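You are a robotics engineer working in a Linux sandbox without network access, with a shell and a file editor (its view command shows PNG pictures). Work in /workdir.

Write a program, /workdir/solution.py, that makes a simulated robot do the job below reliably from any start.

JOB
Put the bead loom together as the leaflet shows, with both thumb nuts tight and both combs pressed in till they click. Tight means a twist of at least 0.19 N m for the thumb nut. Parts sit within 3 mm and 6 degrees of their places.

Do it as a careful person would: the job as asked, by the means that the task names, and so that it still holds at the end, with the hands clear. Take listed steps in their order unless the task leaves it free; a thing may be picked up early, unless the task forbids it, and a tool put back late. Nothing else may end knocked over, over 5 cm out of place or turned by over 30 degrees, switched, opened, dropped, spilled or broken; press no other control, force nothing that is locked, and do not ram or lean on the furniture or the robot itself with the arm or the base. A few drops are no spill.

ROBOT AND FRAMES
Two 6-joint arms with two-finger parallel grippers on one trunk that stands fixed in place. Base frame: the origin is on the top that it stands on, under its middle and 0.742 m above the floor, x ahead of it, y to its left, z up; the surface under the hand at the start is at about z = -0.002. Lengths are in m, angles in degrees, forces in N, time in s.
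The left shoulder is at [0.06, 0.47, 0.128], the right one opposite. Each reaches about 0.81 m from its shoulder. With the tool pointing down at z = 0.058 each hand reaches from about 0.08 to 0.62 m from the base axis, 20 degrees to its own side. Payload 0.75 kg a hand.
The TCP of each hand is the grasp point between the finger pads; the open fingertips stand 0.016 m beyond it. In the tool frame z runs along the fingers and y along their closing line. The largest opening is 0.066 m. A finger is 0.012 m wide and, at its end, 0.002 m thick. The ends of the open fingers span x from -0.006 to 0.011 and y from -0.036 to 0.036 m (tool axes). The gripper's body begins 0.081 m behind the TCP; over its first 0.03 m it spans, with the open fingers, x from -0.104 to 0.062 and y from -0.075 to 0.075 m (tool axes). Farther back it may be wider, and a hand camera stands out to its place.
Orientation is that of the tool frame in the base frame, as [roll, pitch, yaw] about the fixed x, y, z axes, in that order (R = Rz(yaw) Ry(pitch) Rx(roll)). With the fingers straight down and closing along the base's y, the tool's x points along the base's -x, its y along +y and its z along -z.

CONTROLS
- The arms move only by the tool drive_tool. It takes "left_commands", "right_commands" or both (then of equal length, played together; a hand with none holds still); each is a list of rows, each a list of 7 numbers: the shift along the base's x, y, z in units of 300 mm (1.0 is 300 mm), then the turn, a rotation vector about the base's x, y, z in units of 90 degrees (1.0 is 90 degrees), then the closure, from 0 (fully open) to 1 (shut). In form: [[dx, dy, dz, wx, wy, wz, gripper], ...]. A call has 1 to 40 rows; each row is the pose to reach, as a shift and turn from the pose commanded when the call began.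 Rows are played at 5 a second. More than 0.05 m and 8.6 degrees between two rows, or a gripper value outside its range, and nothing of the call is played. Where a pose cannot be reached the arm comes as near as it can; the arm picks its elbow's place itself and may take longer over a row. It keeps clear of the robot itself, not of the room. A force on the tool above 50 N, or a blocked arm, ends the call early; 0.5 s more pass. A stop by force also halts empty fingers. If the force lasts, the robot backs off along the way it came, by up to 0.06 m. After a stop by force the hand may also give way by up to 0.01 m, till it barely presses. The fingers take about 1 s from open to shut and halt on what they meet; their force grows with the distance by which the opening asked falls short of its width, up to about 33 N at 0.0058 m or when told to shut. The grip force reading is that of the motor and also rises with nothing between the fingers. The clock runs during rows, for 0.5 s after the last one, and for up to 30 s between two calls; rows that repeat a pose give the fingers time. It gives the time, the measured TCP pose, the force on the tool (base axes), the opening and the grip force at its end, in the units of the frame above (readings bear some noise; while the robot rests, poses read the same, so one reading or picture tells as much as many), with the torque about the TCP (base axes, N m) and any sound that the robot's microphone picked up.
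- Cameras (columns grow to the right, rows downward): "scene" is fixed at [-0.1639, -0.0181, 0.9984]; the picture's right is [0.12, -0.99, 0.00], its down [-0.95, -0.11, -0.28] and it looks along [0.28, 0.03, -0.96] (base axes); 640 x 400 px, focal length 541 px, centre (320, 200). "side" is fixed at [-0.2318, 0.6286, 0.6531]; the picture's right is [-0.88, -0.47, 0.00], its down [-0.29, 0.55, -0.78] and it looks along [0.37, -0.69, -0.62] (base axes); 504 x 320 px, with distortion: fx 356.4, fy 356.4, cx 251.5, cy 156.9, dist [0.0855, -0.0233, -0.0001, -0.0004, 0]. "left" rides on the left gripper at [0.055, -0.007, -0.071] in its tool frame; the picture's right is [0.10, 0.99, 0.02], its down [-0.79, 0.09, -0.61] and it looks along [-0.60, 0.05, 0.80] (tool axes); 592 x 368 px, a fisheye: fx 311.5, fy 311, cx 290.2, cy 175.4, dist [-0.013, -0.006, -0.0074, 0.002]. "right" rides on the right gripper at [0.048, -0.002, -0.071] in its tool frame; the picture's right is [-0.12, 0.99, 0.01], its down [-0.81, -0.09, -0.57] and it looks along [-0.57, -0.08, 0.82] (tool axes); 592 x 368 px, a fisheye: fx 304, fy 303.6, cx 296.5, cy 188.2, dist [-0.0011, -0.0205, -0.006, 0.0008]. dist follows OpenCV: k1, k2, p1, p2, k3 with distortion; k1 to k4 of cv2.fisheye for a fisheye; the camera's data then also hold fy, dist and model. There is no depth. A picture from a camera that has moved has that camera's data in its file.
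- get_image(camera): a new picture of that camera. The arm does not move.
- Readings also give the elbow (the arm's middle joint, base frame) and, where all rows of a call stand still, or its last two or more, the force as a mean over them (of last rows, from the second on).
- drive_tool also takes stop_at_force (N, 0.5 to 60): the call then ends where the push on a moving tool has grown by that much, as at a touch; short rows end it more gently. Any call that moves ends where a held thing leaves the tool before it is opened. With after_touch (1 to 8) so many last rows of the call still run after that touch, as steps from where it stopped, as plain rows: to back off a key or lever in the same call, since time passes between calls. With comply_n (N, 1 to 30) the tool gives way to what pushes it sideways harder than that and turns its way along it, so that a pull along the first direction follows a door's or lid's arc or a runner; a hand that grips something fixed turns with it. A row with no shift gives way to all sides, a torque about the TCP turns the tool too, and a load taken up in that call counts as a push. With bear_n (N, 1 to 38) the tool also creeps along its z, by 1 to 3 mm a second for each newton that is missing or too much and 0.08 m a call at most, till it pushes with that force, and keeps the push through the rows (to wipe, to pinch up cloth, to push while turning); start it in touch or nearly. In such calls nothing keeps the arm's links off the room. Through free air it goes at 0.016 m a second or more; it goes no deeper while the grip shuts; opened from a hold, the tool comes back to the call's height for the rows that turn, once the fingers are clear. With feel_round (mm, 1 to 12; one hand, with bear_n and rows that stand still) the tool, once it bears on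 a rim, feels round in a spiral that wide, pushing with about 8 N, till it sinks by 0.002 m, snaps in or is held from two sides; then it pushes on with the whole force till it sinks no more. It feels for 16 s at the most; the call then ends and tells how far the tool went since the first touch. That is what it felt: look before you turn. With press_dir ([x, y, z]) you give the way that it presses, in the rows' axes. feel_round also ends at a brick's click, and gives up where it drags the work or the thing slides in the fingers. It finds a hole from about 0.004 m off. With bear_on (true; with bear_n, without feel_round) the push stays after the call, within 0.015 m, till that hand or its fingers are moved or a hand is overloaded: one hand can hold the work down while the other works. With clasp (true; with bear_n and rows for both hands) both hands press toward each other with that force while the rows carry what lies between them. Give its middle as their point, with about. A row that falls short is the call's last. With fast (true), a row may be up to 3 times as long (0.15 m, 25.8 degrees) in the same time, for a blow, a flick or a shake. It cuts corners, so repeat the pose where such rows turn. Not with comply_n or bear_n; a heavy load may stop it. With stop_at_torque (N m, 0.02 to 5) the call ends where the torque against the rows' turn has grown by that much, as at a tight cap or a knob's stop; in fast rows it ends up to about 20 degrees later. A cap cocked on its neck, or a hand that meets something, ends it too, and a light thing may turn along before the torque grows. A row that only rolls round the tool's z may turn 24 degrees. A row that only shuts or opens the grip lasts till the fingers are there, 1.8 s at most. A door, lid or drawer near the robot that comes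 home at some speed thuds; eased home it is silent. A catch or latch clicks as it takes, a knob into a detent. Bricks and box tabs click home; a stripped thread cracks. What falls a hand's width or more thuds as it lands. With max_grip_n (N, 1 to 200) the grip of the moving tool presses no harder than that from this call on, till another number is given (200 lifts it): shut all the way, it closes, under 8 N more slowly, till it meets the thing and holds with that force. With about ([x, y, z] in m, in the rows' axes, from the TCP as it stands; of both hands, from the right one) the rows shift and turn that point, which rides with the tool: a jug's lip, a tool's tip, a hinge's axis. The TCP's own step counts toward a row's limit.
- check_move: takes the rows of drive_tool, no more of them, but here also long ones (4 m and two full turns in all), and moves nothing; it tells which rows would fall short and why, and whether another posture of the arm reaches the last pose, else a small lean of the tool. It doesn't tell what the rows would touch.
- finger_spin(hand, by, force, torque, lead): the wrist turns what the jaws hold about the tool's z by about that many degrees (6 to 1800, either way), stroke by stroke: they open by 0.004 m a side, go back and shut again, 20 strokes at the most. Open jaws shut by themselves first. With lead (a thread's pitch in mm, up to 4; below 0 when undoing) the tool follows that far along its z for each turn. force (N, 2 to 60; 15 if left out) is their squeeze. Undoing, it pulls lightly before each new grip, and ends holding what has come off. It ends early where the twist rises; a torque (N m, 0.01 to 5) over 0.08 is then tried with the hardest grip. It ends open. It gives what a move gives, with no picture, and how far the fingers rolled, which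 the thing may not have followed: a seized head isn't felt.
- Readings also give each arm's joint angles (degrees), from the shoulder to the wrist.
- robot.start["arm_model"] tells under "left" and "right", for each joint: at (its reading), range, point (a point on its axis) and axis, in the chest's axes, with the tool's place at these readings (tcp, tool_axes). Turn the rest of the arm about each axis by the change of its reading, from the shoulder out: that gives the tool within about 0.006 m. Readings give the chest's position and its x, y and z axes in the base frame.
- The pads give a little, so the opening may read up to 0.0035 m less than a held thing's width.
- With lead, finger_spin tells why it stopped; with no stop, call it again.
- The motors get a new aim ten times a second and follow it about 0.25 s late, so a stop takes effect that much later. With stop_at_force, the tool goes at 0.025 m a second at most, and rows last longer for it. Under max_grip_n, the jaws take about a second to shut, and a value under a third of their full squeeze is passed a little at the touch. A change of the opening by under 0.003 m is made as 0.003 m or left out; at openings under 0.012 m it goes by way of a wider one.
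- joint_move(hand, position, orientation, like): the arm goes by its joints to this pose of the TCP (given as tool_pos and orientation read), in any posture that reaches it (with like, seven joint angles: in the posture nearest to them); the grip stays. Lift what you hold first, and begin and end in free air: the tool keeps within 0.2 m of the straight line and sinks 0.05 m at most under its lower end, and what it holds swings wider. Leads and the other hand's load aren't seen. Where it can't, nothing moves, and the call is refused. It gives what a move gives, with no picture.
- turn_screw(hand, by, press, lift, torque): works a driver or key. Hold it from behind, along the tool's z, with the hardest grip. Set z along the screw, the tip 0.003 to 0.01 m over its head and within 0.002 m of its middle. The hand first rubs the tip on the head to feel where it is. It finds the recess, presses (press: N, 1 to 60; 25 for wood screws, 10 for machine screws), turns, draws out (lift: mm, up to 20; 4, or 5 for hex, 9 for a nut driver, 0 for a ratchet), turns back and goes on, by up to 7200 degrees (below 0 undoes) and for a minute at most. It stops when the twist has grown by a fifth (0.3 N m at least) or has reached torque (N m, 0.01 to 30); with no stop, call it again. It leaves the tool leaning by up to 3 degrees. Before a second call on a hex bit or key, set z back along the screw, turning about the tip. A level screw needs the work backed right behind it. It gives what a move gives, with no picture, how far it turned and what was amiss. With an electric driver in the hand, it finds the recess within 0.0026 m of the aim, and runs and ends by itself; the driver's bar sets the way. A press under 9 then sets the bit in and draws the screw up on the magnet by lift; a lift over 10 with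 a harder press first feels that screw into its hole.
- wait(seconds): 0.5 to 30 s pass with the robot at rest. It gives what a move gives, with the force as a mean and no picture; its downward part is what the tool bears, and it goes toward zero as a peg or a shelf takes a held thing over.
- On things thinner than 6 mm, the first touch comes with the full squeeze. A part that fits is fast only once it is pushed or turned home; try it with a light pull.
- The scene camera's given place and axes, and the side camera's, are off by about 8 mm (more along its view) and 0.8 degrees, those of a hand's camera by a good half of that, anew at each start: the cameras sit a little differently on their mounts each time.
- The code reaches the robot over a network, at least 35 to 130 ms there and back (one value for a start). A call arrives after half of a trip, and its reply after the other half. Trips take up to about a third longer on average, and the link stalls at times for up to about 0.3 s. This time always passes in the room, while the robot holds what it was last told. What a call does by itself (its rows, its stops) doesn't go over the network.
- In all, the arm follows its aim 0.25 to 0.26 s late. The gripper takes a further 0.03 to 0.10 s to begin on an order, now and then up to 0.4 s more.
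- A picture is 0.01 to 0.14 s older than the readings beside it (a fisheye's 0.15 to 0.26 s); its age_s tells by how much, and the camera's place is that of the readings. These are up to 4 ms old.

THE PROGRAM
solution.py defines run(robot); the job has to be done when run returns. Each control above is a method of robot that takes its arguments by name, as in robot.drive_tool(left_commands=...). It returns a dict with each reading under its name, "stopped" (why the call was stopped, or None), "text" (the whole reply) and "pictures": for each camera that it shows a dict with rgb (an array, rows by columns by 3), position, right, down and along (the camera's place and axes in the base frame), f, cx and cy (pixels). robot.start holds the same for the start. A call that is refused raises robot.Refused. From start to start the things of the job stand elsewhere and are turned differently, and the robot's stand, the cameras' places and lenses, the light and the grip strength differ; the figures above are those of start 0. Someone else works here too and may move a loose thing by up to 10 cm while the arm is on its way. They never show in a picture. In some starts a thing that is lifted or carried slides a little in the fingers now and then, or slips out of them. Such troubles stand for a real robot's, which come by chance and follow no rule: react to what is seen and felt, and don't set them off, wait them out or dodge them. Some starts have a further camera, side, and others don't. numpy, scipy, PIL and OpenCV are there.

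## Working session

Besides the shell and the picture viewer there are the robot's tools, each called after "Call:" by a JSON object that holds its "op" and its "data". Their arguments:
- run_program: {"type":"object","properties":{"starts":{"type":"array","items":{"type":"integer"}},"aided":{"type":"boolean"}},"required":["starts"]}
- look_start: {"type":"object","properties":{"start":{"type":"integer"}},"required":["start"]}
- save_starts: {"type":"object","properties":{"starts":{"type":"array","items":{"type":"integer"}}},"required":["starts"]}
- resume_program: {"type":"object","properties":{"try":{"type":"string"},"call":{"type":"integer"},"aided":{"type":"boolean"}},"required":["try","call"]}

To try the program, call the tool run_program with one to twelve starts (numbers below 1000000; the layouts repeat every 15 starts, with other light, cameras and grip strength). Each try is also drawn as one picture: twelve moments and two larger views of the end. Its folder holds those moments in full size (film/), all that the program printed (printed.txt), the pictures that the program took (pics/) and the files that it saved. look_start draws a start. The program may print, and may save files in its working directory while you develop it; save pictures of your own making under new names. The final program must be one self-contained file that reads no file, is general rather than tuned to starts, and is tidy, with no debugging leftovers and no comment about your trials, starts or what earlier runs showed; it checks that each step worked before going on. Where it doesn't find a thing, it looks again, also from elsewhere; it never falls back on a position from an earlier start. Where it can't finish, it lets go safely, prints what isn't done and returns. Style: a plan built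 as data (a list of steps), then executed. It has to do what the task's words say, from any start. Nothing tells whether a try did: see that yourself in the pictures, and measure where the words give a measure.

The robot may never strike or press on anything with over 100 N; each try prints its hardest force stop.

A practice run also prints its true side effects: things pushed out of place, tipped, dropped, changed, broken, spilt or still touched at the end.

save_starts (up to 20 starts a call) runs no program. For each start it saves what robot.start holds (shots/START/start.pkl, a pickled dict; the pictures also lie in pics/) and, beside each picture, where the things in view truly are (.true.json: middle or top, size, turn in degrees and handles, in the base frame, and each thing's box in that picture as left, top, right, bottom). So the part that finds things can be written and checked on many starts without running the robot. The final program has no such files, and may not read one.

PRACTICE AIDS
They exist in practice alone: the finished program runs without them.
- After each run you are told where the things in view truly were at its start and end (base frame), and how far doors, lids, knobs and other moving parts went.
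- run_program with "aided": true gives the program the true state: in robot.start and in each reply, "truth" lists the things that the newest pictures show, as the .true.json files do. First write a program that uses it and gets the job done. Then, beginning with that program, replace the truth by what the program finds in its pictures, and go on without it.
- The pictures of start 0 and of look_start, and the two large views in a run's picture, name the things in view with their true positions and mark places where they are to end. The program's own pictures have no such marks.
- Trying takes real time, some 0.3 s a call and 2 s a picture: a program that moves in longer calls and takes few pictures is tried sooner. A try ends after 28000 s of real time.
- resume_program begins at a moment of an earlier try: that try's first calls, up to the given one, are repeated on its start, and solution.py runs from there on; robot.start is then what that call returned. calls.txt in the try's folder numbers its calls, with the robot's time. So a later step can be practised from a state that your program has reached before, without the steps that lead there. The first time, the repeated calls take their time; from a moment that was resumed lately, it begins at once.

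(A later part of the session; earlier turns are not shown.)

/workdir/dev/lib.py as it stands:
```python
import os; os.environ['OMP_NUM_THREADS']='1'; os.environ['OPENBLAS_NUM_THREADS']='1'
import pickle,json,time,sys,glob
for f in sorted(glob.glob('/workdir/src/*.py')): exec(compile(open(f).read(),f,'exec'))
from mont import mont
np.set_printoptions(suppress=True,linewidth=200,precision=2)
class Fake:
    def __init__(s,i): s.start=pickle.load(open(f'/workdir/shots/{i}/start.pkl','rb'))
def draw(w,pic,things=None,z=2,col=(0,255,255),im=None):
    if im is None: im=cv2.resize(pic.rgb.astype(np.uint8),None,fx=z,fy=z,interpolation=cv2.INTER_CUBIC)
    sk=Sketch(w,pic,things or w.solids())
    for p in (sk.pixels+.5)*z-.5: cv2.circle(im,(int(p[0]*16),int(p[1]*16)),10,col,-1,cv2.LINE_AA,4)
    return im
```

```bash
cd /workdir && cat src/d_vision.py
```

```text
# ---------------------------------------------------------------- pictures

class Picture:
    """One camera picture: its lens, its colours and its edges."""

    BINS = 8

    def __init__(self, camera, data):
        self.camera = camera
        self.rgb = np.asarray(data["rgb"], np.float32)
        self.extent = np.array(self.rgb.shape[1::-1])
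        self.given = pose(np.multiply(data["position"], 1000))
        self.given[:3, :3] = Rotation.from_matrix(np.c_[data["right"], data["down"], data["along"]]).as_matrix()
        self.focal = np.array([data["f"], data.get("fy", data["f"])])
        self.centre = np.array([data["cx"], data["cy"]])
        self.fisheye = data.get("model") == "fisheye"
        self.dist = np.r_[data.get("dist", []), np.zeros(5)]
        mix = np.float32([[0.4, 0.45, 0.15], [0.6, 0, -0.6], [0.35, -0.7, 0.35]])
        smooth = cv2.GaussianBlur(self.rgb @ mix.T, (0, 0), 0.6)
        light = cv2.GaussianBlur(smooth[..., 0], (0, 0), 8)[..., None] + 40
        self.slopes = [cv2.Scharr(smooth, -1, *order) / (32 * light) for order in ((1, 0), (0, 1))]
        self.faint = max(0.012, 2.2 * float(np.median(length(self.slopes[0][::3, ::3]))))
        self.maps = {}

    def project(self, points):
        """Pixels of points that are given in the camera's frame."""
        k = self.dist
        if self.fisheye:
            angle = np.minimum(np.arctan2(length(points[:, :2]), points[:, 2]), 1.35)
            plane = unit(points[:, :2]) * (angle * np.polyval([*k[3::-1], 1], angle ** 2))[:, None]
        else:
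            plane = points[:, :2] / np.maximum(points[:, 2:], 1)
            square = np.minimum(length(plane) ** 2, 1.5)
            plane = plane * np.polyval([k[4], k[1], k[0], 1], square)[:, None]
        return plane * self.focal + self.centre

    def shows(self, pixels):
        inside = np.all((pixels > 4) & (pixels < self.extent - 5), axis=1)
        return inside & (length((pixels - self.centre) / self.focal) < (0.9 if self.fisheye else 9))

    @staticmethod
    def sample(image, pixels):
        return cv2.remap(image, np.float32(pixels), None, cv2.INTER_LINEAR)

    def erase(self, pixels, normals, hulls):
        """Rubs out the edges that run through these pixels, and all edges inside these hulls."""
        mask = np.zeros(self.rgb.shape[:2], np.uint8)
        along = normals[:, ::-1] * [3, -3]
        cv2.polylines(mask, np.int32(np.stack([pixels - along, pixels + along], axis=1) + 0.5), False, 1, 3)
        for hull in hulls:
            cv2.fillConvexPoly(mask, cv2.convexHull(np.int32(hull)), 1)
        self.slopes, self.maps = [slope * (mask == 0)[..., None] for slope in self.slopes], {}

    def crossings(self, pixels, normals, reach):
        """The edges met along each normal: their distances and strengths (0 to 1)."""
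        steps = np.arange(-reach - 0.5, reach + 0.6, 0.5)
        line = pixels[:, None] + steps[:, None] * normals[:, None]
        aside = (normals[:, ::-1] * [1.5, -1.5])[:, None]
        slope = length(sum(self.sample(image, line + k * aside) * normals[:, axis, None, None]
                           for axis, image in enumerate(self.slopes) for k in (-1, 0, 1))) / 3
        before, here, after = slope[:, :-2], slope[:, 1:-1], slope[:, 2:]
        peak = (here > before) & (here >= after)
        fine = np.where(peak, 0.25 * (after - before) / np.maximum(2 * here - before - after, 1e-9), 0)
        rival = cv2.dilate(here, np.ones((1, 11), np.uint8))
        strength = here ** 2 / (here ** 2 + self.faint ** 2) * np.sqrt(here / (rival + 1e-9))
        return steps[1:-1] + fine, peak * strength

    def edge_map(self, slack):
        """For each direction, how well an edge is met within slack pixels, less what chance gives."""
        if slack not in self.maps:
            maps = []
            size = 2 * int(slack) + 1
            for angle in np.arange(self.BINS) * np.pi / self.BINS:
                c, s = float(np.cos(angle)), float(np.sin(angle))
                if (0, angle) not in self.maps:
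                    across, along = (cv2.blur(cv2.transform((a * self.slopes[0] + b * self.slopes[1]) ** 2,
                                                            np.ones((1, 3))), (3, 3)) for a, b in ((c, s), (-s, c)))
                    self.maps[0, angle] = across / (across + 4 * along + (1.7 * self.faint) ** 2)
                near = cv2.dilate(self.maps[0, angle], cv2.getStructuringElement(cv2.MORPH_ELLIPSE, (size, size)))
                near = cv2.GaussianBlur(near, (0, 0), 0.3 + 0.6 * slack) - 0.5 * cv2.blur(near, (41, 41))
                near[[0, -1]] = near[:, [0, -1]] = 0.1
                maps.append(near)
            self.maps[slack] = np.array(maps)
        return self.maps[slack]

    def match(self, pixels, normals, slack):
        """How well each set of pixels lies on edges with these normals."""
        bins = np.round(np.arctan2(normals[:, 1], normals[:, 0]) * self.BINS / np.pi).astype(int) % self.BINS
        spots = np.clip(pixels + 0.5, 0, np.float32(self.extent - 1)).astype(np.int32)
        return self.edge_map(slack)[bins, spots[..., 1], spots[..., 0]]


# ---------------------------------------------------------------- what is known

class Frame:
    """A pose that hangs on a parent, with six unknown numbers of correction in the filter."""

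    def __init__(self, world, shape=None, name="", sized=False):
        self.world, self.shape, self.name, self.sized = world, shape, name, sized
        self.slot = world.allot(np.zeros(6))
        self.parent, self.anchor = None, np.eye(4)
        self.share = self.shown = 0
        self.lost = False

    def put(self, parent, local, spread):
        """Starts afresh from this pose in the parent's frame, as unsure as spread says."""
        self.parent, self.anchor = parent, local
        self.world.forget(self.slot, spread)

    def loosen(self, spread, pivot=(0, 0, 0)):
        """Allows for a move of unknown size; its turn is about the pivot, a point of this frame."""
        mix = np.eye(6)
        mix[:3, 3:] = RAD * np.cross(np.eye(3), self.local[:3, :3] @ np.multiply(pivot, self.scale))
        self.world.cov[self.slot, self.slot] += mix @ np.diag(np.square(spread)) @ mix.T

    @property
    def known(self):
        return not self.lost and (self.parent is None or self.parent.known)

    @property
    def middle(self):
        return apply(self.pose, self.shape.middle * self.scale)

    @property
    def points(self):
        """Points on the shape's edges, in this frame and at true size."""
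        return self.shape.outline(np.full(3, 500))[0][::3] * self.scale

    @property
    def scale(self):
        return self.world.size if self.sized else 1.0

    @property
    def local(self):
        return nudged(self.anchor, self.world.mean[self.slot])

    @property
    def pose(self):
        return self.locate()[0]

    def at(self, local):
        """The base frame's view of a pose that is given in this frame, at nominal size."""
        T = local.copy()
        T[:3, 3] *= self.scale
        return self.pose @ T

    def view(self, T):
        """The inverse of at."""
        local = inv(self.pose) @ T
        local[:3, 3] /= self.scale
        return local

    def locate(self):
        """The pose, and its twist for each unknown of the filter."""
        local = self.local
        outer, twists = np.eye(4), np.zeros((6, len(self.world.mean)))
        if self.parent:
            outer, twists = self.parent.locate()
            if self.parent.sized:
                twists[:3, 0] += outer[:3, :3] @ local[:3, 3]
                local[:3, 3] *= self.world.size
        T = outer @ local
        twists[:, self.slot] = free_twists(outer[:3, :3], T[:3, 3])
        return T, twists


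class Wrist(Frame):
    """The true place of a tool: its reading, moved by the joints' unknown errors."""

    def __init__(self, world, chain):
        super().__init__(world)
        self.chain = chain
        self.offsets = world.allot([1.5, 1.5, 1.5, 2.5, 2.5, 2.5])
        self.drift = world.allot(JOINT_DRIFT)
        self.play = world.allot(JOINT_PLAY)
        self.joints, self.solved, self.twists = chain.zero, None, None

    def read(self, joints):
        """Takes a new reading; the farther the arm has gone, the less is known of its errors."""
        gone = abs(joints - self.joints)
        self.world.forget(self.play, JOINT_PLAY, np.exp(-0.05 - gone / 0.6 - gone.max() / 8))
        self.world.forget(self.drift, JOINT_DRIFT, np.exp(-(length(gone) / 60) ** 2 - length(gone) / 400))
        self.world.forget(self.slot, [0.3, 0.3, 0.3, 0.1, 0.1, 0.1], np.exp(-0.05 - gone.max() / 5))
        self.joints = joints

    @property
    def errors(self):
        return sum(self.world.mean[slot] for slot in (self.offsets, self.drift, self.play))

    def locate(self):
        joints = self.joints + self.errors
        if not np.array_equal(joints, self.solved):
            self.solved, (self.anchor, self.twists) = joints, self.chain.forward(joints)
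        T, twists = super().locate()
        for slot in (self.offsets, self.drift, self.play):
            twists[:, slot] = self.twists
        return T, twists

    def joints_for(self, T, near, *how):
        """The joint readings at which the tool truly has this pose."""
        return self.chain.solve(nudged(T, -self.world.mean[self.slot]), near + self.errors, *how) - self.errors


class Sketch:
    """The visible edges of some things in a picture, and how they move with the unknowns."""

    def __init__(self, world, picture, things):
        camera, camera_twists = world.cameras[picture.camera].locate()
        eye, back = camera[:3, 3], inv(camera)
        parts, self.motions = [], []
        for index, thing in enumerate(things):
            T, twists = thing.locate()
            points, steps, numbers = thing.shape.outline(apply(inv(T), eye) / thing.scale)
            arms = points @ T[:3, :3].T
            parts.append((T[:3, 3] + arms * thing.scale, steps @ T[:3, :3].T * thing.scale, arms * thing.sized,
                          numbers + 200 * index, np.full(len(points), index), np.arange(len(points))))
            self.motions.append(twists - camera_twists)
        columns = [np.concatenate(column) for column in zip(*parts)]
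        points, owners = columns[0], columns[4]
        seen = picture.shows(picture.project(apply(back, points)))
        for other in world.solids():
            into = inv(other.pose)
            own = owners[seen] == (things.index(other) if other in things else -1)
            margin = np.where(own, -0.15, -0.15 if other.sized else 0.5)[:, None]
            lifted = points[seen] + unit(eye - points[seen]) * np.where(own, 0, 1.5)[:, None]
            seen[seen] = ~other.shape.hides(apply(into, eye) / other.scale, apply(into, lifted) / other.scale, margin)
        self.points, steps, self.growth, self.edges, self.owners, self.index = [column[seen] for column in columns]
        self.pixels = picture.project(apply(back, self.points))
        self.lens = np.stack([picture.project(apply(back, self.points + 0.01 * axis)) - self.pixels
                              for axis in np.eye(3)], axis=2) / 0.01
        tangents = np.einsum("nij,nj->ni", self.lens, steps)
        self.normals = unit(tangents[:, ::-1] * [1, -1])
        self.weights = np.minimum(length(tangents) / 4, 1.5)

    def support(self, picture):
        """The share of the edges that the picture shows, in the direction in which it is least, and their length."""
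        offsets, strengths = picture.crossings(self.pixels, self.normals, 3)
        met = (strengths * np.exp(-0.5 * offsets ** 2)).max(1)
        shown, found = (self.normals.T * weights @ self.normals for weights in (self.weights, self.weights * met))
        share = np.linalg.eigvals(inv(shown + 5 * np.eye(2)) @ found).real.min()
        return share, 1 + 4 * len(np.unique(self.pixels[met > 0.5] // 4, axis=0))

    def rates(self, directions):
        """How far each pixel moves along its direction for a unit of each unknown."""
        pull = np.einsum("nij,ni->nj", self.lens, np.broadcast_to(directions, self.pixels.shape))
        wrench = np.hstack([pull, np.cross(self.points, pull)])
        rates = np.vstack([wrench[self.owners == index] @ motion for index, motion in enumerate(self.motions)])
        rates[:, 0] += (pull * self.growth).sum(1)
        return rates


class Belief:
    """The mean and covariance of some unknowns."""

    def __init__(self):
        self.mean, self.cov = np.zeros(0), np.zeros((0, 0))

    def allot(self, spread):
        slot = slice(len(self.mean), len(self.mean) + len(spread))
        self.mean, self.cov = np.pad(self.mean, (0, len(spread))), np.pad(self.cov, (0, len(spread)))
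        self.forget(slot, spread)
        return slot

    def forget(self, slot, spread, keep=0.0):
        """Lets some unknowns fade toward zero with this spread; keep is the share that stays."""
        keep = np.broadcast_to(keep, len(spread))
        self.mean[slot] *= keep
        self.cov[slot] *= keep[:, None]
        self.cov[:, slot] *= keep
        self.cov[slot, slot] += np.diag((1 - keep ** 2) * np.square(spread) + 1e-8)


class World(Belief):
    """The filter of all places and errors. Its first unknown is the parts' size."""

    def __init__(self):
        super().__init__()
        self.allot([0.06])
        self.cameras, self.things = {}, []
        self.random = np.random.default_rng(0)

    @property
    def size(self):
        return 1 + self.mean[0]

    def solids(self):
        return [thing for thing in self.things if thing.parent and thing.known]

    def guesses(self, picture, things, root, count):
        """Likely corrections, in units of the spread, from a search that goes from coarse to fine."""
        sketch = Sketch(self, picture, things)
        if len(sketch.pixels) < 8:
            return []
        _, sizes, ways = np.linalg.svd(sketch.rates(sketch.normals) @ root, full_matrices=False)
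        sizes = sizes / np.sqrt(len(sketch.pixels))
        if sizes[0] < 1.2:
            return []
        ways, sizes = ways[sizes > 0.3][:9], sizes[sizes > 0.3][:9]
        total = np.cumsum(sketch.weights)
        some = np.searchsorted(total, np.linspace(0, total[-1], 160, endpoint=False))
        basis = np.stack([sketch.rates(axis)[some] @ root @ ways.T for axis in np.eye(2)], axis=1)
        basis, pixels = np.float32(basis.reshape(-1, len(sizes)).T), np.float32(sketch.pixels[some])
        slacks = [6, 3, 1.5, 0.7]
        while len(slacks) > 1 and np.prod(1 + 2 * sizes / slacks[1]) < 5000:
            slacks.pop(0)
        tries = int(np.clip(8 * np.prod(1 + 2 * sizes / slacks[0]), 500, 30000))
        crowd = 1.2 * self.random.standard_normal((tries, len(sizes)))

        def merit(trials, slack):
            moved = pixels + (np.float32(trials) @ basis).reshape(len(trials), -1, 2)
            return picture.match(moved, sketch.normals[some], slack).mean(1) - 0.003 * (trials ** 2).sum(1)

        crowd = crowd[np.argsort(-merit(crowd, slacks[0]))[:60]]
        for slack in np.repeat(slacks, 3):
            noise = self.random.standard_normal((len(crowd), 24, len(sizes))) * np.minimum(0.5 * slack / sizes, 0.5)
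            noise[:, 0] = 0
            trials = crowd[:, None] + noise
            merits = merit(trials.reshape(-1, len(sizes)), slack).reshape(len(crowd), -1)
            order = np.argsort(-merits.max(1))[:max(20, int(0.85 * len(crowd)))]
            crowd = trials[order, merits.argmax(1)[order]]
        best = []
        for guess in crowd:
            if all(length((guess - other) * sizes) > 2 for other in best):
                best.append(guess)
        return [guess @ ways for guess in best[:count]]

    def settle(self, picture, things, prior, root, guess):
        """Pulls the model's edges onto the picture's, starting from a guess."""
        information = np.eye(len(guess))
        for widths in ((2.0, 1.6, 1.3), (1.1, 0.9, 0.8), (0.7, 0.7)):
            self.mean, origin = prior + root @ guess, guess
            sketch = Sketch(self, picture, things)
            if len(sketch.pixels) < 8:
                return -np.inf, 0 * guess, np.eye(len(guess)), np.zeros((2, len(things)))
            rates = sketch.rates(sketch.normals) @ root
            offsets, strengths = picture.crossings(sketch.pixels, sketch.normals, round(2.5 * widths[0]) + 1)
            for width in widths:
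                odds = strengths * np.exp(-0.5 * ((offsets - (rates @ (guess - origin))[:, None]) / width) ** 2)
                goals = (odds * offsets).sum(1) / (odds.sum(1) + 1e-9)
                trust = sketch.weights * odds.sum(1) / (odds.sum(1) + 0.25)
                weights = trust / (0.5 * width ** 2 + 0.03 * np.bincount(sketch.edges, trust)[sketch.edges])
                information = np.eye(len(guess)) + rates.T @ (rates * weights[:, None])
                guess = np.linalg.solve(information, rates.T @ (weights * (goals + rates @ origin)))
        met = np.bincount(sketch.owners, sketch.weights * odds.max(1), len(things))
        shown = np.bincount(sketch.owners, sketch.weights, len(things))
        merit = (met.sum() + 3) / (shown.sum() + 15) - 0.003 * min(guess @ guess, 20 + 0.3 * guess @ guess)
        self.last = sketch, goals, trust, weights  #DEV
        return merit, guess, information, np.array([met / (shown + 1e-9), shown])

    def fit(self, picture, things, least=0.4, enough=0.6, count=3):
        """Corrects the filter by these things' edges, if enough are met; notes each one's share met."""
        prior, root = self.mean.copy(), np.linalg.cholesky(self.cov + 1e-10 * np.eye(len(self.cov)))
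        results, guess = [self.settle(picture, things, prior, root, 0 * prior)], 0 * prior
        for spread in (1, 0.5, 0.3):
            self.mean = prior + root @ guess
            starts = [guess + spread * start for start in self.guesses(picture, things, spread * root, count)]
            results += [self.settle(picture, things, prior, root, start) for start in starts]
            merit, guess, information, (shares, shown) = max(results, key=lambda result: result[0])
            if merit > enough:
                break
        self.mean = prior
        if merit > least:
            self.mean = prior + root @ guess
            self.cov = root @ np.linalg.solve(information, root.T)
        for thing, share, amount in zip(things, shares, shown):
            thing.share, thing.shown = share / thing.shape.clarity * (merit > least), amount
        self.report = merit, shares, shown, guess @ guess  #DEV
        return merit

    def save(self):
        return self.mean.copy(), self.cov.copy(), [(t.parent, t.anchor, t.share, t.shown) for t in self.things]

    def restore(self, saved):
        self.mean, self.cov = saved[0].copy(), saved[1].copy()
        for thing, state in zip(self.things, saved[2]):
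            thing.parent, thing.anchor, thing.share, thing.shown = state
```

```bash
cd /workdir && cat dev/hook.py && cat dev/ov.py && cat dev/insp2.py && ls runs 2>/dev/null | tail -8; ls
```

```text
# ---- development logging
import pickle as _pk, time as _tm, traceback as _tb
np.set_printoptions(suppress=True,linewidth=200,precision=2)
_T=[]; _S=[]; _G={'n':0,'truth':None,'t':0}
def _log(self,*a): _T.append('    # '+' '.join(str(np.round(x,2)) if isinstance(x,(float,np.floating)) else str(x) for x in a))
Job.log=_log
class _Rec:
    def __init__(s,r): s.r=r; s.start=r.start; s.Refused=r.Refused; s.seen={}; s.truth(r.start,True)
    def truth(s,o,quiet=False):
        for t in o.get('truth') or []:
            k=(t['name'],tuple(t['centre']),t['yaw'],t['tilt'])
            if k not in s.seen and not quiet: _T.append(f"      TRUE {k}")
            s.seen[k]=1
    def __getattr__(s,name):
        def f(**k):
            if _G['n']>1500 or sum('nowhere' in l for l in _T[-400:])>0 or _tm.time()-_G.setdefault('t0',_tm.time())>7000: raise RuntimeError('dev limit')
            _G['n']+=1; h=k.get('hand') or ('left' if 'left_commands' in k else 'right')
            a={x:(len(v) if x.endswith('commands') else v) for x,v in k.items()}
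            try: o=getattr(s.r,name)(**k)
            except Exception as e: _T.append(f"{_G['n']} {name} {a} REFUSED {e}"); raise
            if name=='get_image': _T.append(f"{_G['n']} image {k['camera']} pic {len(_S)}"); _S.append(dict(data={x:v for x,v in o['pictures'][k['camera']].items() if x!='rgb'},cam=k['camera'],fits=[]))
            elif name=='check_move': _T.append(f"{_G['n']} check {o['text'][:150]}")
            else:
                extra=[l for l in o['text'].split('\n') if not l.startswith(('time','left_','right_','chest','left joints','right joints','stopped','stops so far','hardest press'))]
                _G['t']=o.get('time',_G['t']); a=' '.join(f"{x.replace('_commands','')}={v}" for x,v in a.items())
                _T.append(f"{_G['n']} {name.replace('drive_tool','')} {a} t={o.get('time')} p={o.get(h+'_tool_pos')} F={o.get(h+'_contact_force')} Mz={o.get(h+'_moment',[0]*3)[2]} w={o.get(h+'_grip_width')} {(o['stopped'] or '').replace('; the commanded pose is now the measured one',' [sync]')} {extra or ''}")
            s.truth(o); return o
        return f
def _frames(w):
    F=list(w.things)+list(w.cameras.values())
    for f in F:
        if f.parent and f.parent not in F: F.append(f.parent)
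    return F
def _state(w,cov):
    return dict(mean=w.mean.copy(),cov=np.linalg.cholesky(w.cov+1e-10*np.eye(len(w.cov)))[np.tril_indices(len(w.cov))].astype(np.float32) if cov else None,
        frames={f.slot.start:(f.parent.slot.start if f.parent else None,f.anchor.copy(),getattr(f,'joints',None)) for f in _frames(w)})
_fit=World.fit
def _fit2(w,picture,things,*a,**k):
    first=bool(_S) and not _S[-1]['fits']; before=_state(w,first); t=_tm.time()
    m=_fit(w,picture,things,*a,**k); r=w.report
    if _S and len(_S[-1]['fits'])<4: _S[-1]['fits'].append(([f.name for f in things],before))
    if _S: _S[-1]['after']=_state(w,False)
    _T.append(f"      fit {r[0]:.2f} chi {r[3]:.0f} s={w.size:.3f} "+' '.join(f"{f.name.replace('right ','R').replace('left ','L')}:{s:.2f}/{n:.0f}" for f,s,n in zip(things,r[1],r[2]) if n>3)+f" ({_tm.time()-t:.1f}s)")
    return m
World.fit=_fit2
_J=[]; _go=Arm.go
def _go2(a,*g,**k):
    q=a.wrist.joints.copy(); r=_go(a,*g,**k); _J.append((_G['n'],a.side,k,q,a.wrist.joints.copy(),a.aim.copy(),a.wound.copy(),None)); return r
Arm.go=_go2
_run=run
def run(robot):
    t=_tm.time()
    try: _run(_Rec(robot))
    except Exception: _T.append(_tb.format_exc()); print(_T[-1][-600:])
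    finally:
        open('trace.txt','w').write('\n'.join(_T)+'\n')
        st={k:v for k,v in robot.start.items() if k!='pictures'}; st['pictures']={c:{x:v for x,v in p.items() if x!='rgb'} for c,p in robot.start['pictures'].items()}
        _pk.dump((st,_S),open('snap.pkl','wb')); _pk.dump(_J,open('joints.pkl','wb')); print('real',round(_tm.time()-t))
from lib import *
from PIL import Image
class Run:
    def __init__(s,run):
        s.dir=sorted(glob.glob(f'/workdir/runs/*{run}'))[-1]; s.start,s.S=pickle.load(open(s.dir+'/snap.pkl','rb'))
        for c,p in s.start['pictures'].items(): p['rgb']=np.array(Image.open(f'{s.dir}/pics/000_{c}.png').convert('RGB'))
        s.files=sorted((f for f in glob.glob(s.dir+'/pics/*.png') if '/000_' not in f),key=lambda f:int(os.path.basename(f).split('_')[0]))
        s.job=j=Job(s); s.w=w=j.world
        t=[x for x in json.load(open(f"/workdir/shots/{int(s.dir.split('start')[-1])%15}/pics/000_scene.true.json"))['things'] if 'leaf' in x['name']][0]
        j.leaflet.put(j.table,flat(t['centre'][0]*1e3,t['centre'][1]*1e3,0,t['yaw']+90)@flat(-96.5),np.zeros(6))
        s.F={f.slot.start:f for f in w.things+list(w.cameras.values())+[j.table]+[a.wrist for a in j.arms.values()]}
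        s.n={f.name:f for f in w.things}
    def pic(s,i): return Picture(s.S[i]['cam'],dict(s.S[i]['data'],rgb=np.array(Image.open(s.files[i]).convert('RGB'))))
    def load(s,st):
        w=s.w; n=len(st['mean']); w.mean=np.pad(st['mean'],(0,len(w.mean)-n))
        if st['cov'] is not None:
            L=np.zeros((len(w.mean),)*2); L[np.tril_indices(n)]=st['cov']; w.cov=L@L.T
        for k,(p,a,q) in st['frames'].items():
            f=s.F[k]; f.parent=s.F.get(p); f.anchor=a
            if q is not None: f.joints=q; f.solved=None
    def after(s,i):
        while 'after' not in s.S[i]: i-=1
        s.load(s.S[i]['after'])
if __name__=='__main__':
    r=Run(sys.argv[1]); idx=list(eval(sys.argv[2])); ims=[]; mode=sys.argv[3] if len(sys.argv)>3 else ''
    for i in idx:
        p=r.pic(i)
        if 'after' in r.S[i] and 'r' not in mode:
            r.load(r.S[i]['fits'][0][1] if 'b' in mode else r.S[i]['after']); im=draw(r.w,p)
        else: im=cv2.resize(p.rgb.astype(np.uint8),None,fx=2,fy=2,interpolation=cv2.INTER_CUBIC)
        ims.append(im[60:500,300:880] if 'z' in mode else im)
    mont(ims,min(len(ims),3 if len(ims)!=4 else 2),'/tmp/m.jpg',1 if 'z' in mode else .55,labels=idx)
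from ov import *
import time
rng=np.random.default_rng(1); T={}
def share(j):
    fam=j.family(j.base); return sum(t.share*t.shown for t in fam)/(sum(t.shown for t in fam)+3)
for s in (58,64,66,68):
    r=Run(f'025_start{s}'); j=r.job; w=r.w
    for i in (len(r.S)-2,):
        p=r.pic(i); side=p.camera; arm=j.arms[side]
        for k in range(4):
            d=rng.normal(size=6)*[2.5,2.5,2.5,1,1,1]; line=f'{s} {d.round(1)}'
            for mode in (0,1):
                r.load(r.S[i]['fits'][0][1]); w.mean[arm.wrist.slot]+=d; t=time.time()
                for x in w.things: x.lost=False
                things=j.family(j.table)[1:]
                if mode:
                    arm.wrist.loosen([2,2,2,0.8,0.8,0.8])
                    for part in j.family(j.base): part.loosen(np.full(6,0.4))
                else: w.fit(p,things)
                j.base.loosen([1.5,1.5,0,0,0,2]); sh=j.refit(p,things,j.base,np.outer((0,4,12),JOSTLED))
                line+=f" | {sh:.2f}["+','.join(f'{j.parts[side,k].share*100:.0f}' for k in('end','nut','comb','roller'))+f'] {time.time()-t:.0f}s'
            print(line)
025_start69
025_start70
026_start58
026_start62
026_start64
026_start66
026_start68
026_start70
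build.sh
dev
old
pics
runs
shots
solution.py
src
start0
```

```bash
cd /workdir && for s in 62 64 68; do echo == $s; grep -n -A22 "INJECTED" runs/026_start$s/trace.txt | grep -v TRUE | grep -e '#' -e 'image' -e 'fit ' | cut -c1-150 | head -40; done
```

```text
== 62
2290:    # TROUBLE INJECTED right roller
2292-    # short [ 1.13  0.11 -2.03]
2294-    # short [ 0.86 -0.39 -1.87]
2295-884 image left pic 85
2296-      fit 0.67 chi 13 s=0.991 base:0.92/179 Rend:0.84/77 Rnut:0.73/48 Rcomb:0.48/49 Rspool:0.72/97 Lend:0.65/294 Lnut:0.71/74 Lcomb:0.60/153 Lrol
2297-    # look base 0.73 1
2298-    # seated 0.65 294.35 [ 0.28  0.2  -0.13]
2299-    # seated 0.88 74.26 [-0.47 -0.43  0.31]
2300-    # seated 0.6 152.79 [-0.04  0.1  -1.41]
2301-    # seated 0.66 77.25 [ 0.1  -0.86  0.16]
2302:    # TROUBLE INJECTED left roller
2303-    # STEP fit right roller
2305-    # short [ 0.03 -0.15  1.34]
2307-    # short [-0.54 -3.01  1.18]
2308-887 image right pic 86
2309-      fit 0.65 chi 17 s=0.991 base:0.70/140 Rend:0.66/263 Rnut:0.83/25 Rcomb:0.63/122 Rspool:0.60/81 Lend:0.77/120 Lnut:0.70/34 Lcomb:0.55/60 Rbo
2310-      fit 0.38 chi 6 s=0.991 Rroller:0.44/70 (0.1s)
2311-      fit 0.43 chi 4 s=0.991 Rroller:0.49/64 (0.3s)
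2312-      fit 0.45 chi 1 s=0.991 Rroller:0.51/67 (0.7s)
2313-    # look right roller 0.43 3
2314-    # BERTH 0.51 66.9 [-0.36  2.21 -2.28  4.46 -0.04 -1.43]
2315-    # STEP fit left roller
2317-    # short [-0.21 -0.06 -0.78]
2319-    # short [-0.69  1.99  1.63]
2320-890 image left pic 87
2321-      fit 0.63 chi 20 s=0.991 base:0.75/141 Rend:0.86/44 Rnut:0.73/34 Rcomb:0.52/6 Rspool:0.68/84 Lend:0.67/282 Lnut:0.78/28 Lcomb:0.69/126 Rboar
2322-      fit 0.35 chi 7 s=0.991 Lroller:0.40/69 (0.1s)
2323-      fit 0.39 chi 1 s=0.991 Lroller:0.43/70 (0.2s)
2324-      fit 0.41 chi 10 s=0.991 Lroller:0.51/54 (0.4s)
== 64
2212:    # TROUBLE INJECTED right end
2214-    # short [ 2.43 -0.24 -0.16]
2216-    # short [ 0.74 -1.03  1.07]
2217-826 image left pic 85
2218-      fit 0.55 chi 25 s=1.061 base:0.71/130 Rspool:0.67/123 Lend:0.64/295 Lnut:0.60/100 Lcomb:0.70/217 Lroller:0.55/73 Rboard:0.50/77 Lboard:0.44
2219-    # look base 0.67 1
2220-    # seated 0.64 294.78 [-0.33 -0.29  0.01]
2221-    # seated 0.75 100.31 [-0.28  0.35 -0.13]
2222-    # seated 0.7 217.03 [ 0.21  0.31 -0.77]
2223-    # seated 0.55 73.35 [ 0.45 -0.75 -0.15]
2224:    # TROUBLE INJECTED left comb
2225-    # STEP fit right end
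2227-    # short [ 1.33 -0.3  -0.58]
2229-    # short [-1.66  2.04  0.43]
2230-829 image right pic 86
2231-      fit 0.62 chi 13 s=1.061 base:0.72/188 Rspool:0.60/108 Lend:0.67/124 Lnut:0.60/50 Lroller:0.56/9 Rboard:0.65/32 Lboard:0.74/53 (0.6s)
2232-      fit 0.59 chi 4 s=1.061 Rend:0.60/318 Rnut:0.59/81 Rcomb:0.68/176 Rroller:0.54/92 (0.4s)
2233-    # look right end 0.63 1
2234-    # BERTH 0.6 317.86 [ 0.21 -0.42  0.05 -0.02  0.05  0.04]
2235-    # STEP fit left comb
2237-    # short [-0.48  0.47  4.23]
2239-    # short [ 1.21 -2.61  2.64]
2240-832 image left pic 87
2241-      fit 0.56 chi 18 s=1.061 base:0.84/144 Rend:0.62/151 Rnut:0.61/52 Rcomb:0.25/76 Rroller:0.52/6 Rspool:0.60/110 Lend:0.57/362 Lnut:0.58/88 Lr
2242-      fit 0.38 chi 6 s=1.061 Lcomb:0.41/175 (0.2s)
2243-      fit 0.38 chi 5 s=1.061 Lcomb:0.42/172 (0.6s)
2244-      fit 0.40 chi 2 s=1.061 Lcomb:0.42/170 (1.0s)
2245-    # look left comb 0.37 3
== 68
2429:    # TROUBLE INJECTED right nut
2431-    # short [ 1.84  0.36 -0.75]
2433-    # short [ 1.6 -0.8 -3.2]
2434-841 image left pic 86
2435-      fit 0.62 chi 21 s=0.936 base:0.80/222 Rend:0.67/120 Rcomb:0.39/16 Rroller:0.56/11 Rspool:0.58/61 Lend:0.68/306 Lnut:0.68/86 Lcomb:0.67/153 
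2436-    # look base 0.7 1
2437-    # seated 0.68 306.2 [-0.47  0.64  0.42]
2438-    # seated 0.85 85.55 [-0.08  0.11 -0.63]
2439-    # seated 0.67 153.36 [-0.18 -0.81 -1.68]
2440-    # seated 0.69 68.98 [0.21 0.39 0.21]
2441:    # TROUBLE INJECTED left comb
2442-    # STEP fit right nut
2444-    # short [1.59 1.94 1.22]
2446-    # short [ 1.69  0.37 -2.53]
2447-844 image right pic 87
2448-      fit 0.64 chi 35 s=0.936 base:0.89/157 Rend:0.79/233 Rcomb:0.63/197 Rspool:0.71/117 Lend:0.72/163 Lnut:0.66/60 Lroller:0.69/14 Lboard:0.74/9
2449-      fit 0.54 chi 3 s=0.936 Rnut:0.60/95 (0.1s)
2450-    # look right nut 0.73 1
2451-    # BERTH 0.75 94.83 [ 0.02  0.36 -6.39 -0.17  0.1  -0.  ]
2452-    # STEP fit left comb
2454-    # short [ 0.85 -1.99 -1.55]
2456-    # short [ 1.75 -0.91  0.02]
2457-847 image left pic 88
2458-      fit 0.67 chi 7 s=0.936 base:0.83/214 Rend:0.68/115 Rnut:0.77/28 Rcomb:0.36/17 Rroller:0.69/11 Rspool:0.59/54 Lend:0.69/313 Lnut:0.65/82 Lro
2459-      fit 0.46 chi 5 s=0.936 Lcomb:0.50/146 (0.1s)
2460-      fit 0.53 chi 5 s=0.936 Lcomb:0.58/155 (0.3s)
2461-      fit 0.56 chi 4 s=0.936 Lcomb:0.60/190 (0.5s)
2462-    # look left comb 0.54 3
```

```bash
cd /workdir && sed -n 1,185p src/c_models.py | grep -n -A60 "^class Kind" | cut -c1-150; nproc; grep -n -e 'STEP' -e ' image ' runs/025_start66/trace.txt | cut -c1-60 | awk '{printf "%s | ", $0} END {print ""}' | sed 's/[0-9]*://g; s/  */ /g; s/[0-9]* image//g' | cut -c1-2500
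```

```text
143:class Kind(NamedTuple):
144-    """A kind of part. Its first rest is the upright one."""
145-    shape: Shape
146-    home: tuple     # place and turn on the left parts board
147-    holder: str
148-    seat: tuple     # place on the holder, on the loom's left side
149-    entry: float    # height over the seat at the first touch
150-    perch: float    # height over the seat at which it is let go
151-    twins: list     # the turns after which it is the same
152-    rests: tuple
153-
154-    def sits(self, off):
155-        """Whether a part that is off its seat by this step is as far in as it goes by itself."""
156-        return off[2] < self.perch + 2.5 and length(off[:2]) < 2.5 and length(off[3:]) < 6
157-
158-
159-def twins(yaws, spins=(0,)):
160-    return [flat(yaw=yaw) @ pose(turn=(0, spin, 0)) for yaw in yaws for spin in spins]
161-
162-
163-ROUND = twins(range(0, 360, 10))
164-KINDS = {
165-    "end": Kind(end_shape(), (41, -35, BOARD_TOP, 0), "base", (END_MIDDLE, 0, BASE_TOP), 17.6, 0, twins([0]),
166-                (Rest(360, (6.7, 0, 45), 15), Rest(360, (6.7, 10, 49), 15, 0, 90, 20),
167-                 Rest(360, (6.7, -10, 49), 15, 0, -90, -20))),
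168-    "nut": Kind(nut_shape(), (-85, 42, 16, 0), "end", (STUD - END_MIDDLE, 0, FOOT_TOP), 10.4, 5.8, ROUND,
169-                (Rest(1, (0, 0, 6.5), 25), Rest(360, (0, 0, 9), 25, 0, 49, 10), Rest(360, (0, 0, 9), 25, 0, 90, 15),
170-                 Rest(1, (0, 0, 8), 25, 0, 180, 102))),
171-    "comb": Kind(comb_shape(), (-80, -35, BOARD_TOP, 0), "end", (SLOT, 0, POST_TOP - 6.3), 6.3, 0.5, twins([0, 180]),
172-                 (Rest(180, (0, 0, 16), 5), *(Rest(360, (-4.5, 0, 15), 45, 1, angle) for angle in (68, 90, 112)))),
173-    "roller": Kind(roller_shape(), (0, 42, 21.8, 90), "end", (43.7, 0, 35.5), 18.5, 0,
174-                   twins([0, 180], range(-25, 26, 5)), (Rest(180, (0, 0, 1.2), 20), Rest(360, (0, 0, 1.2), 20, 0, 18))),
175-    "spool": Kind(spool_shape(), (85, 42, BOARD_TOP, 0), "base", (0, 0, BASE_TOP), 31.5, 0, ROUND,
176-                  (Rest(1, (0, 0, 22), 26), Rest(180, (0, 0, 22), 26, 0, 90, 18))),
177-}
178-
179-JOINT_DRIFT = np.array([0.3, 0.5, 0.6, 0.5, 0.6, 0.4])
180-JOINT_PLAY = np.array([0.15, 0.1, 0.1, 0.2, 0.2, 0.2])
181-JOINT_STICK = np.array([0.1, 0.9, 0.42, 0.13, 0.22, 0.12])
182-JOINT_WANDER = np.array([0.12, 0.25, 0.2, 0.16, 0.22, 0.2])
183-JOINT_SAG = np.array([0.155, 0.06])
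184-JOINT_GIVE = np.array([0.009, 0.009, 0.009, 0.12, 0.12, 0])
185-UPPER_ARM, ELBOW_ROOM, WRIST_BEND = 300, 118, 121
2
 right pic 0 |  left pic 1 | # STEP fit right end |  right pic 2 |  right pic 3 |  right pic 4 |  right pic 5 |  right pic 6 |  right pic 7 |  right pic 8 | # STEP fit left end |  left pic 9 |  left pic 10 |  left pic 11 |  left pic 12 |  left pic 13 |  left pic 14 |  left pic 15 | # STEP fit right nut |  right pic 16 |  right pic 17 |  right pic 18 |  right pic 19 |  right pic 20 |  right pic 21 |  right pic 22 | # STEP tighten right nut |  right pic 23 |  right pic 24 |  right pic 25 |  right pic 26 |  right pic 27 |  right pic 28 |  right pic 29 |  right pic 30 |  right pic 31 | # STEP fit left nut |  left pic 32 |  left pic 33 |  left pic 34 |  left pic 35 |  left pic 36 |  left pic 37 |  left pic 38 | # STEP tighten left nut |  left pic 39 |  left pic 40 |  left pic 41 |  left pic 42 |  left pic 43 |  left pic 44 |  left pic 45 |  left pic 46 |  left pic 47 | # STEP fit right comb |  right pic 48 |  right pic 49 |  right pic 50 |  right pic 51 |  right pic 52 |  right pic 53 |  right pic 54 | # STEP click right comb |  right pic 55 |  right pic 56 | # STEP fit left comb |  left pic 57 |  left pic 58 |  left pic 59 |  left pic 60 |  left pic 61 |  left pic 62 |  left pic 63 | # STEP fit right roller |  right pic 64 |  right pic 65 |  right pic 66 |  right pic 67 |  right pic 68 |  right pic 69 |  right pic 70 |  right pic 71 |  right pic 72 | # STEP fit left roller |  left pic 73 |  left pic 74 |  left pic 75 |  left pic 76 |  left pic 77 |  left pic 78 |  left pic 79 | # STEP fit right spool |  right pic 80 |  right pic 81 |  right pic 82 |  right pic 83 |  right pic 84 |  right pic 85 |  right pic 86 |  right pic 87 |  right pic 88 |  left pic 89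 |  left pic 90 | 
```

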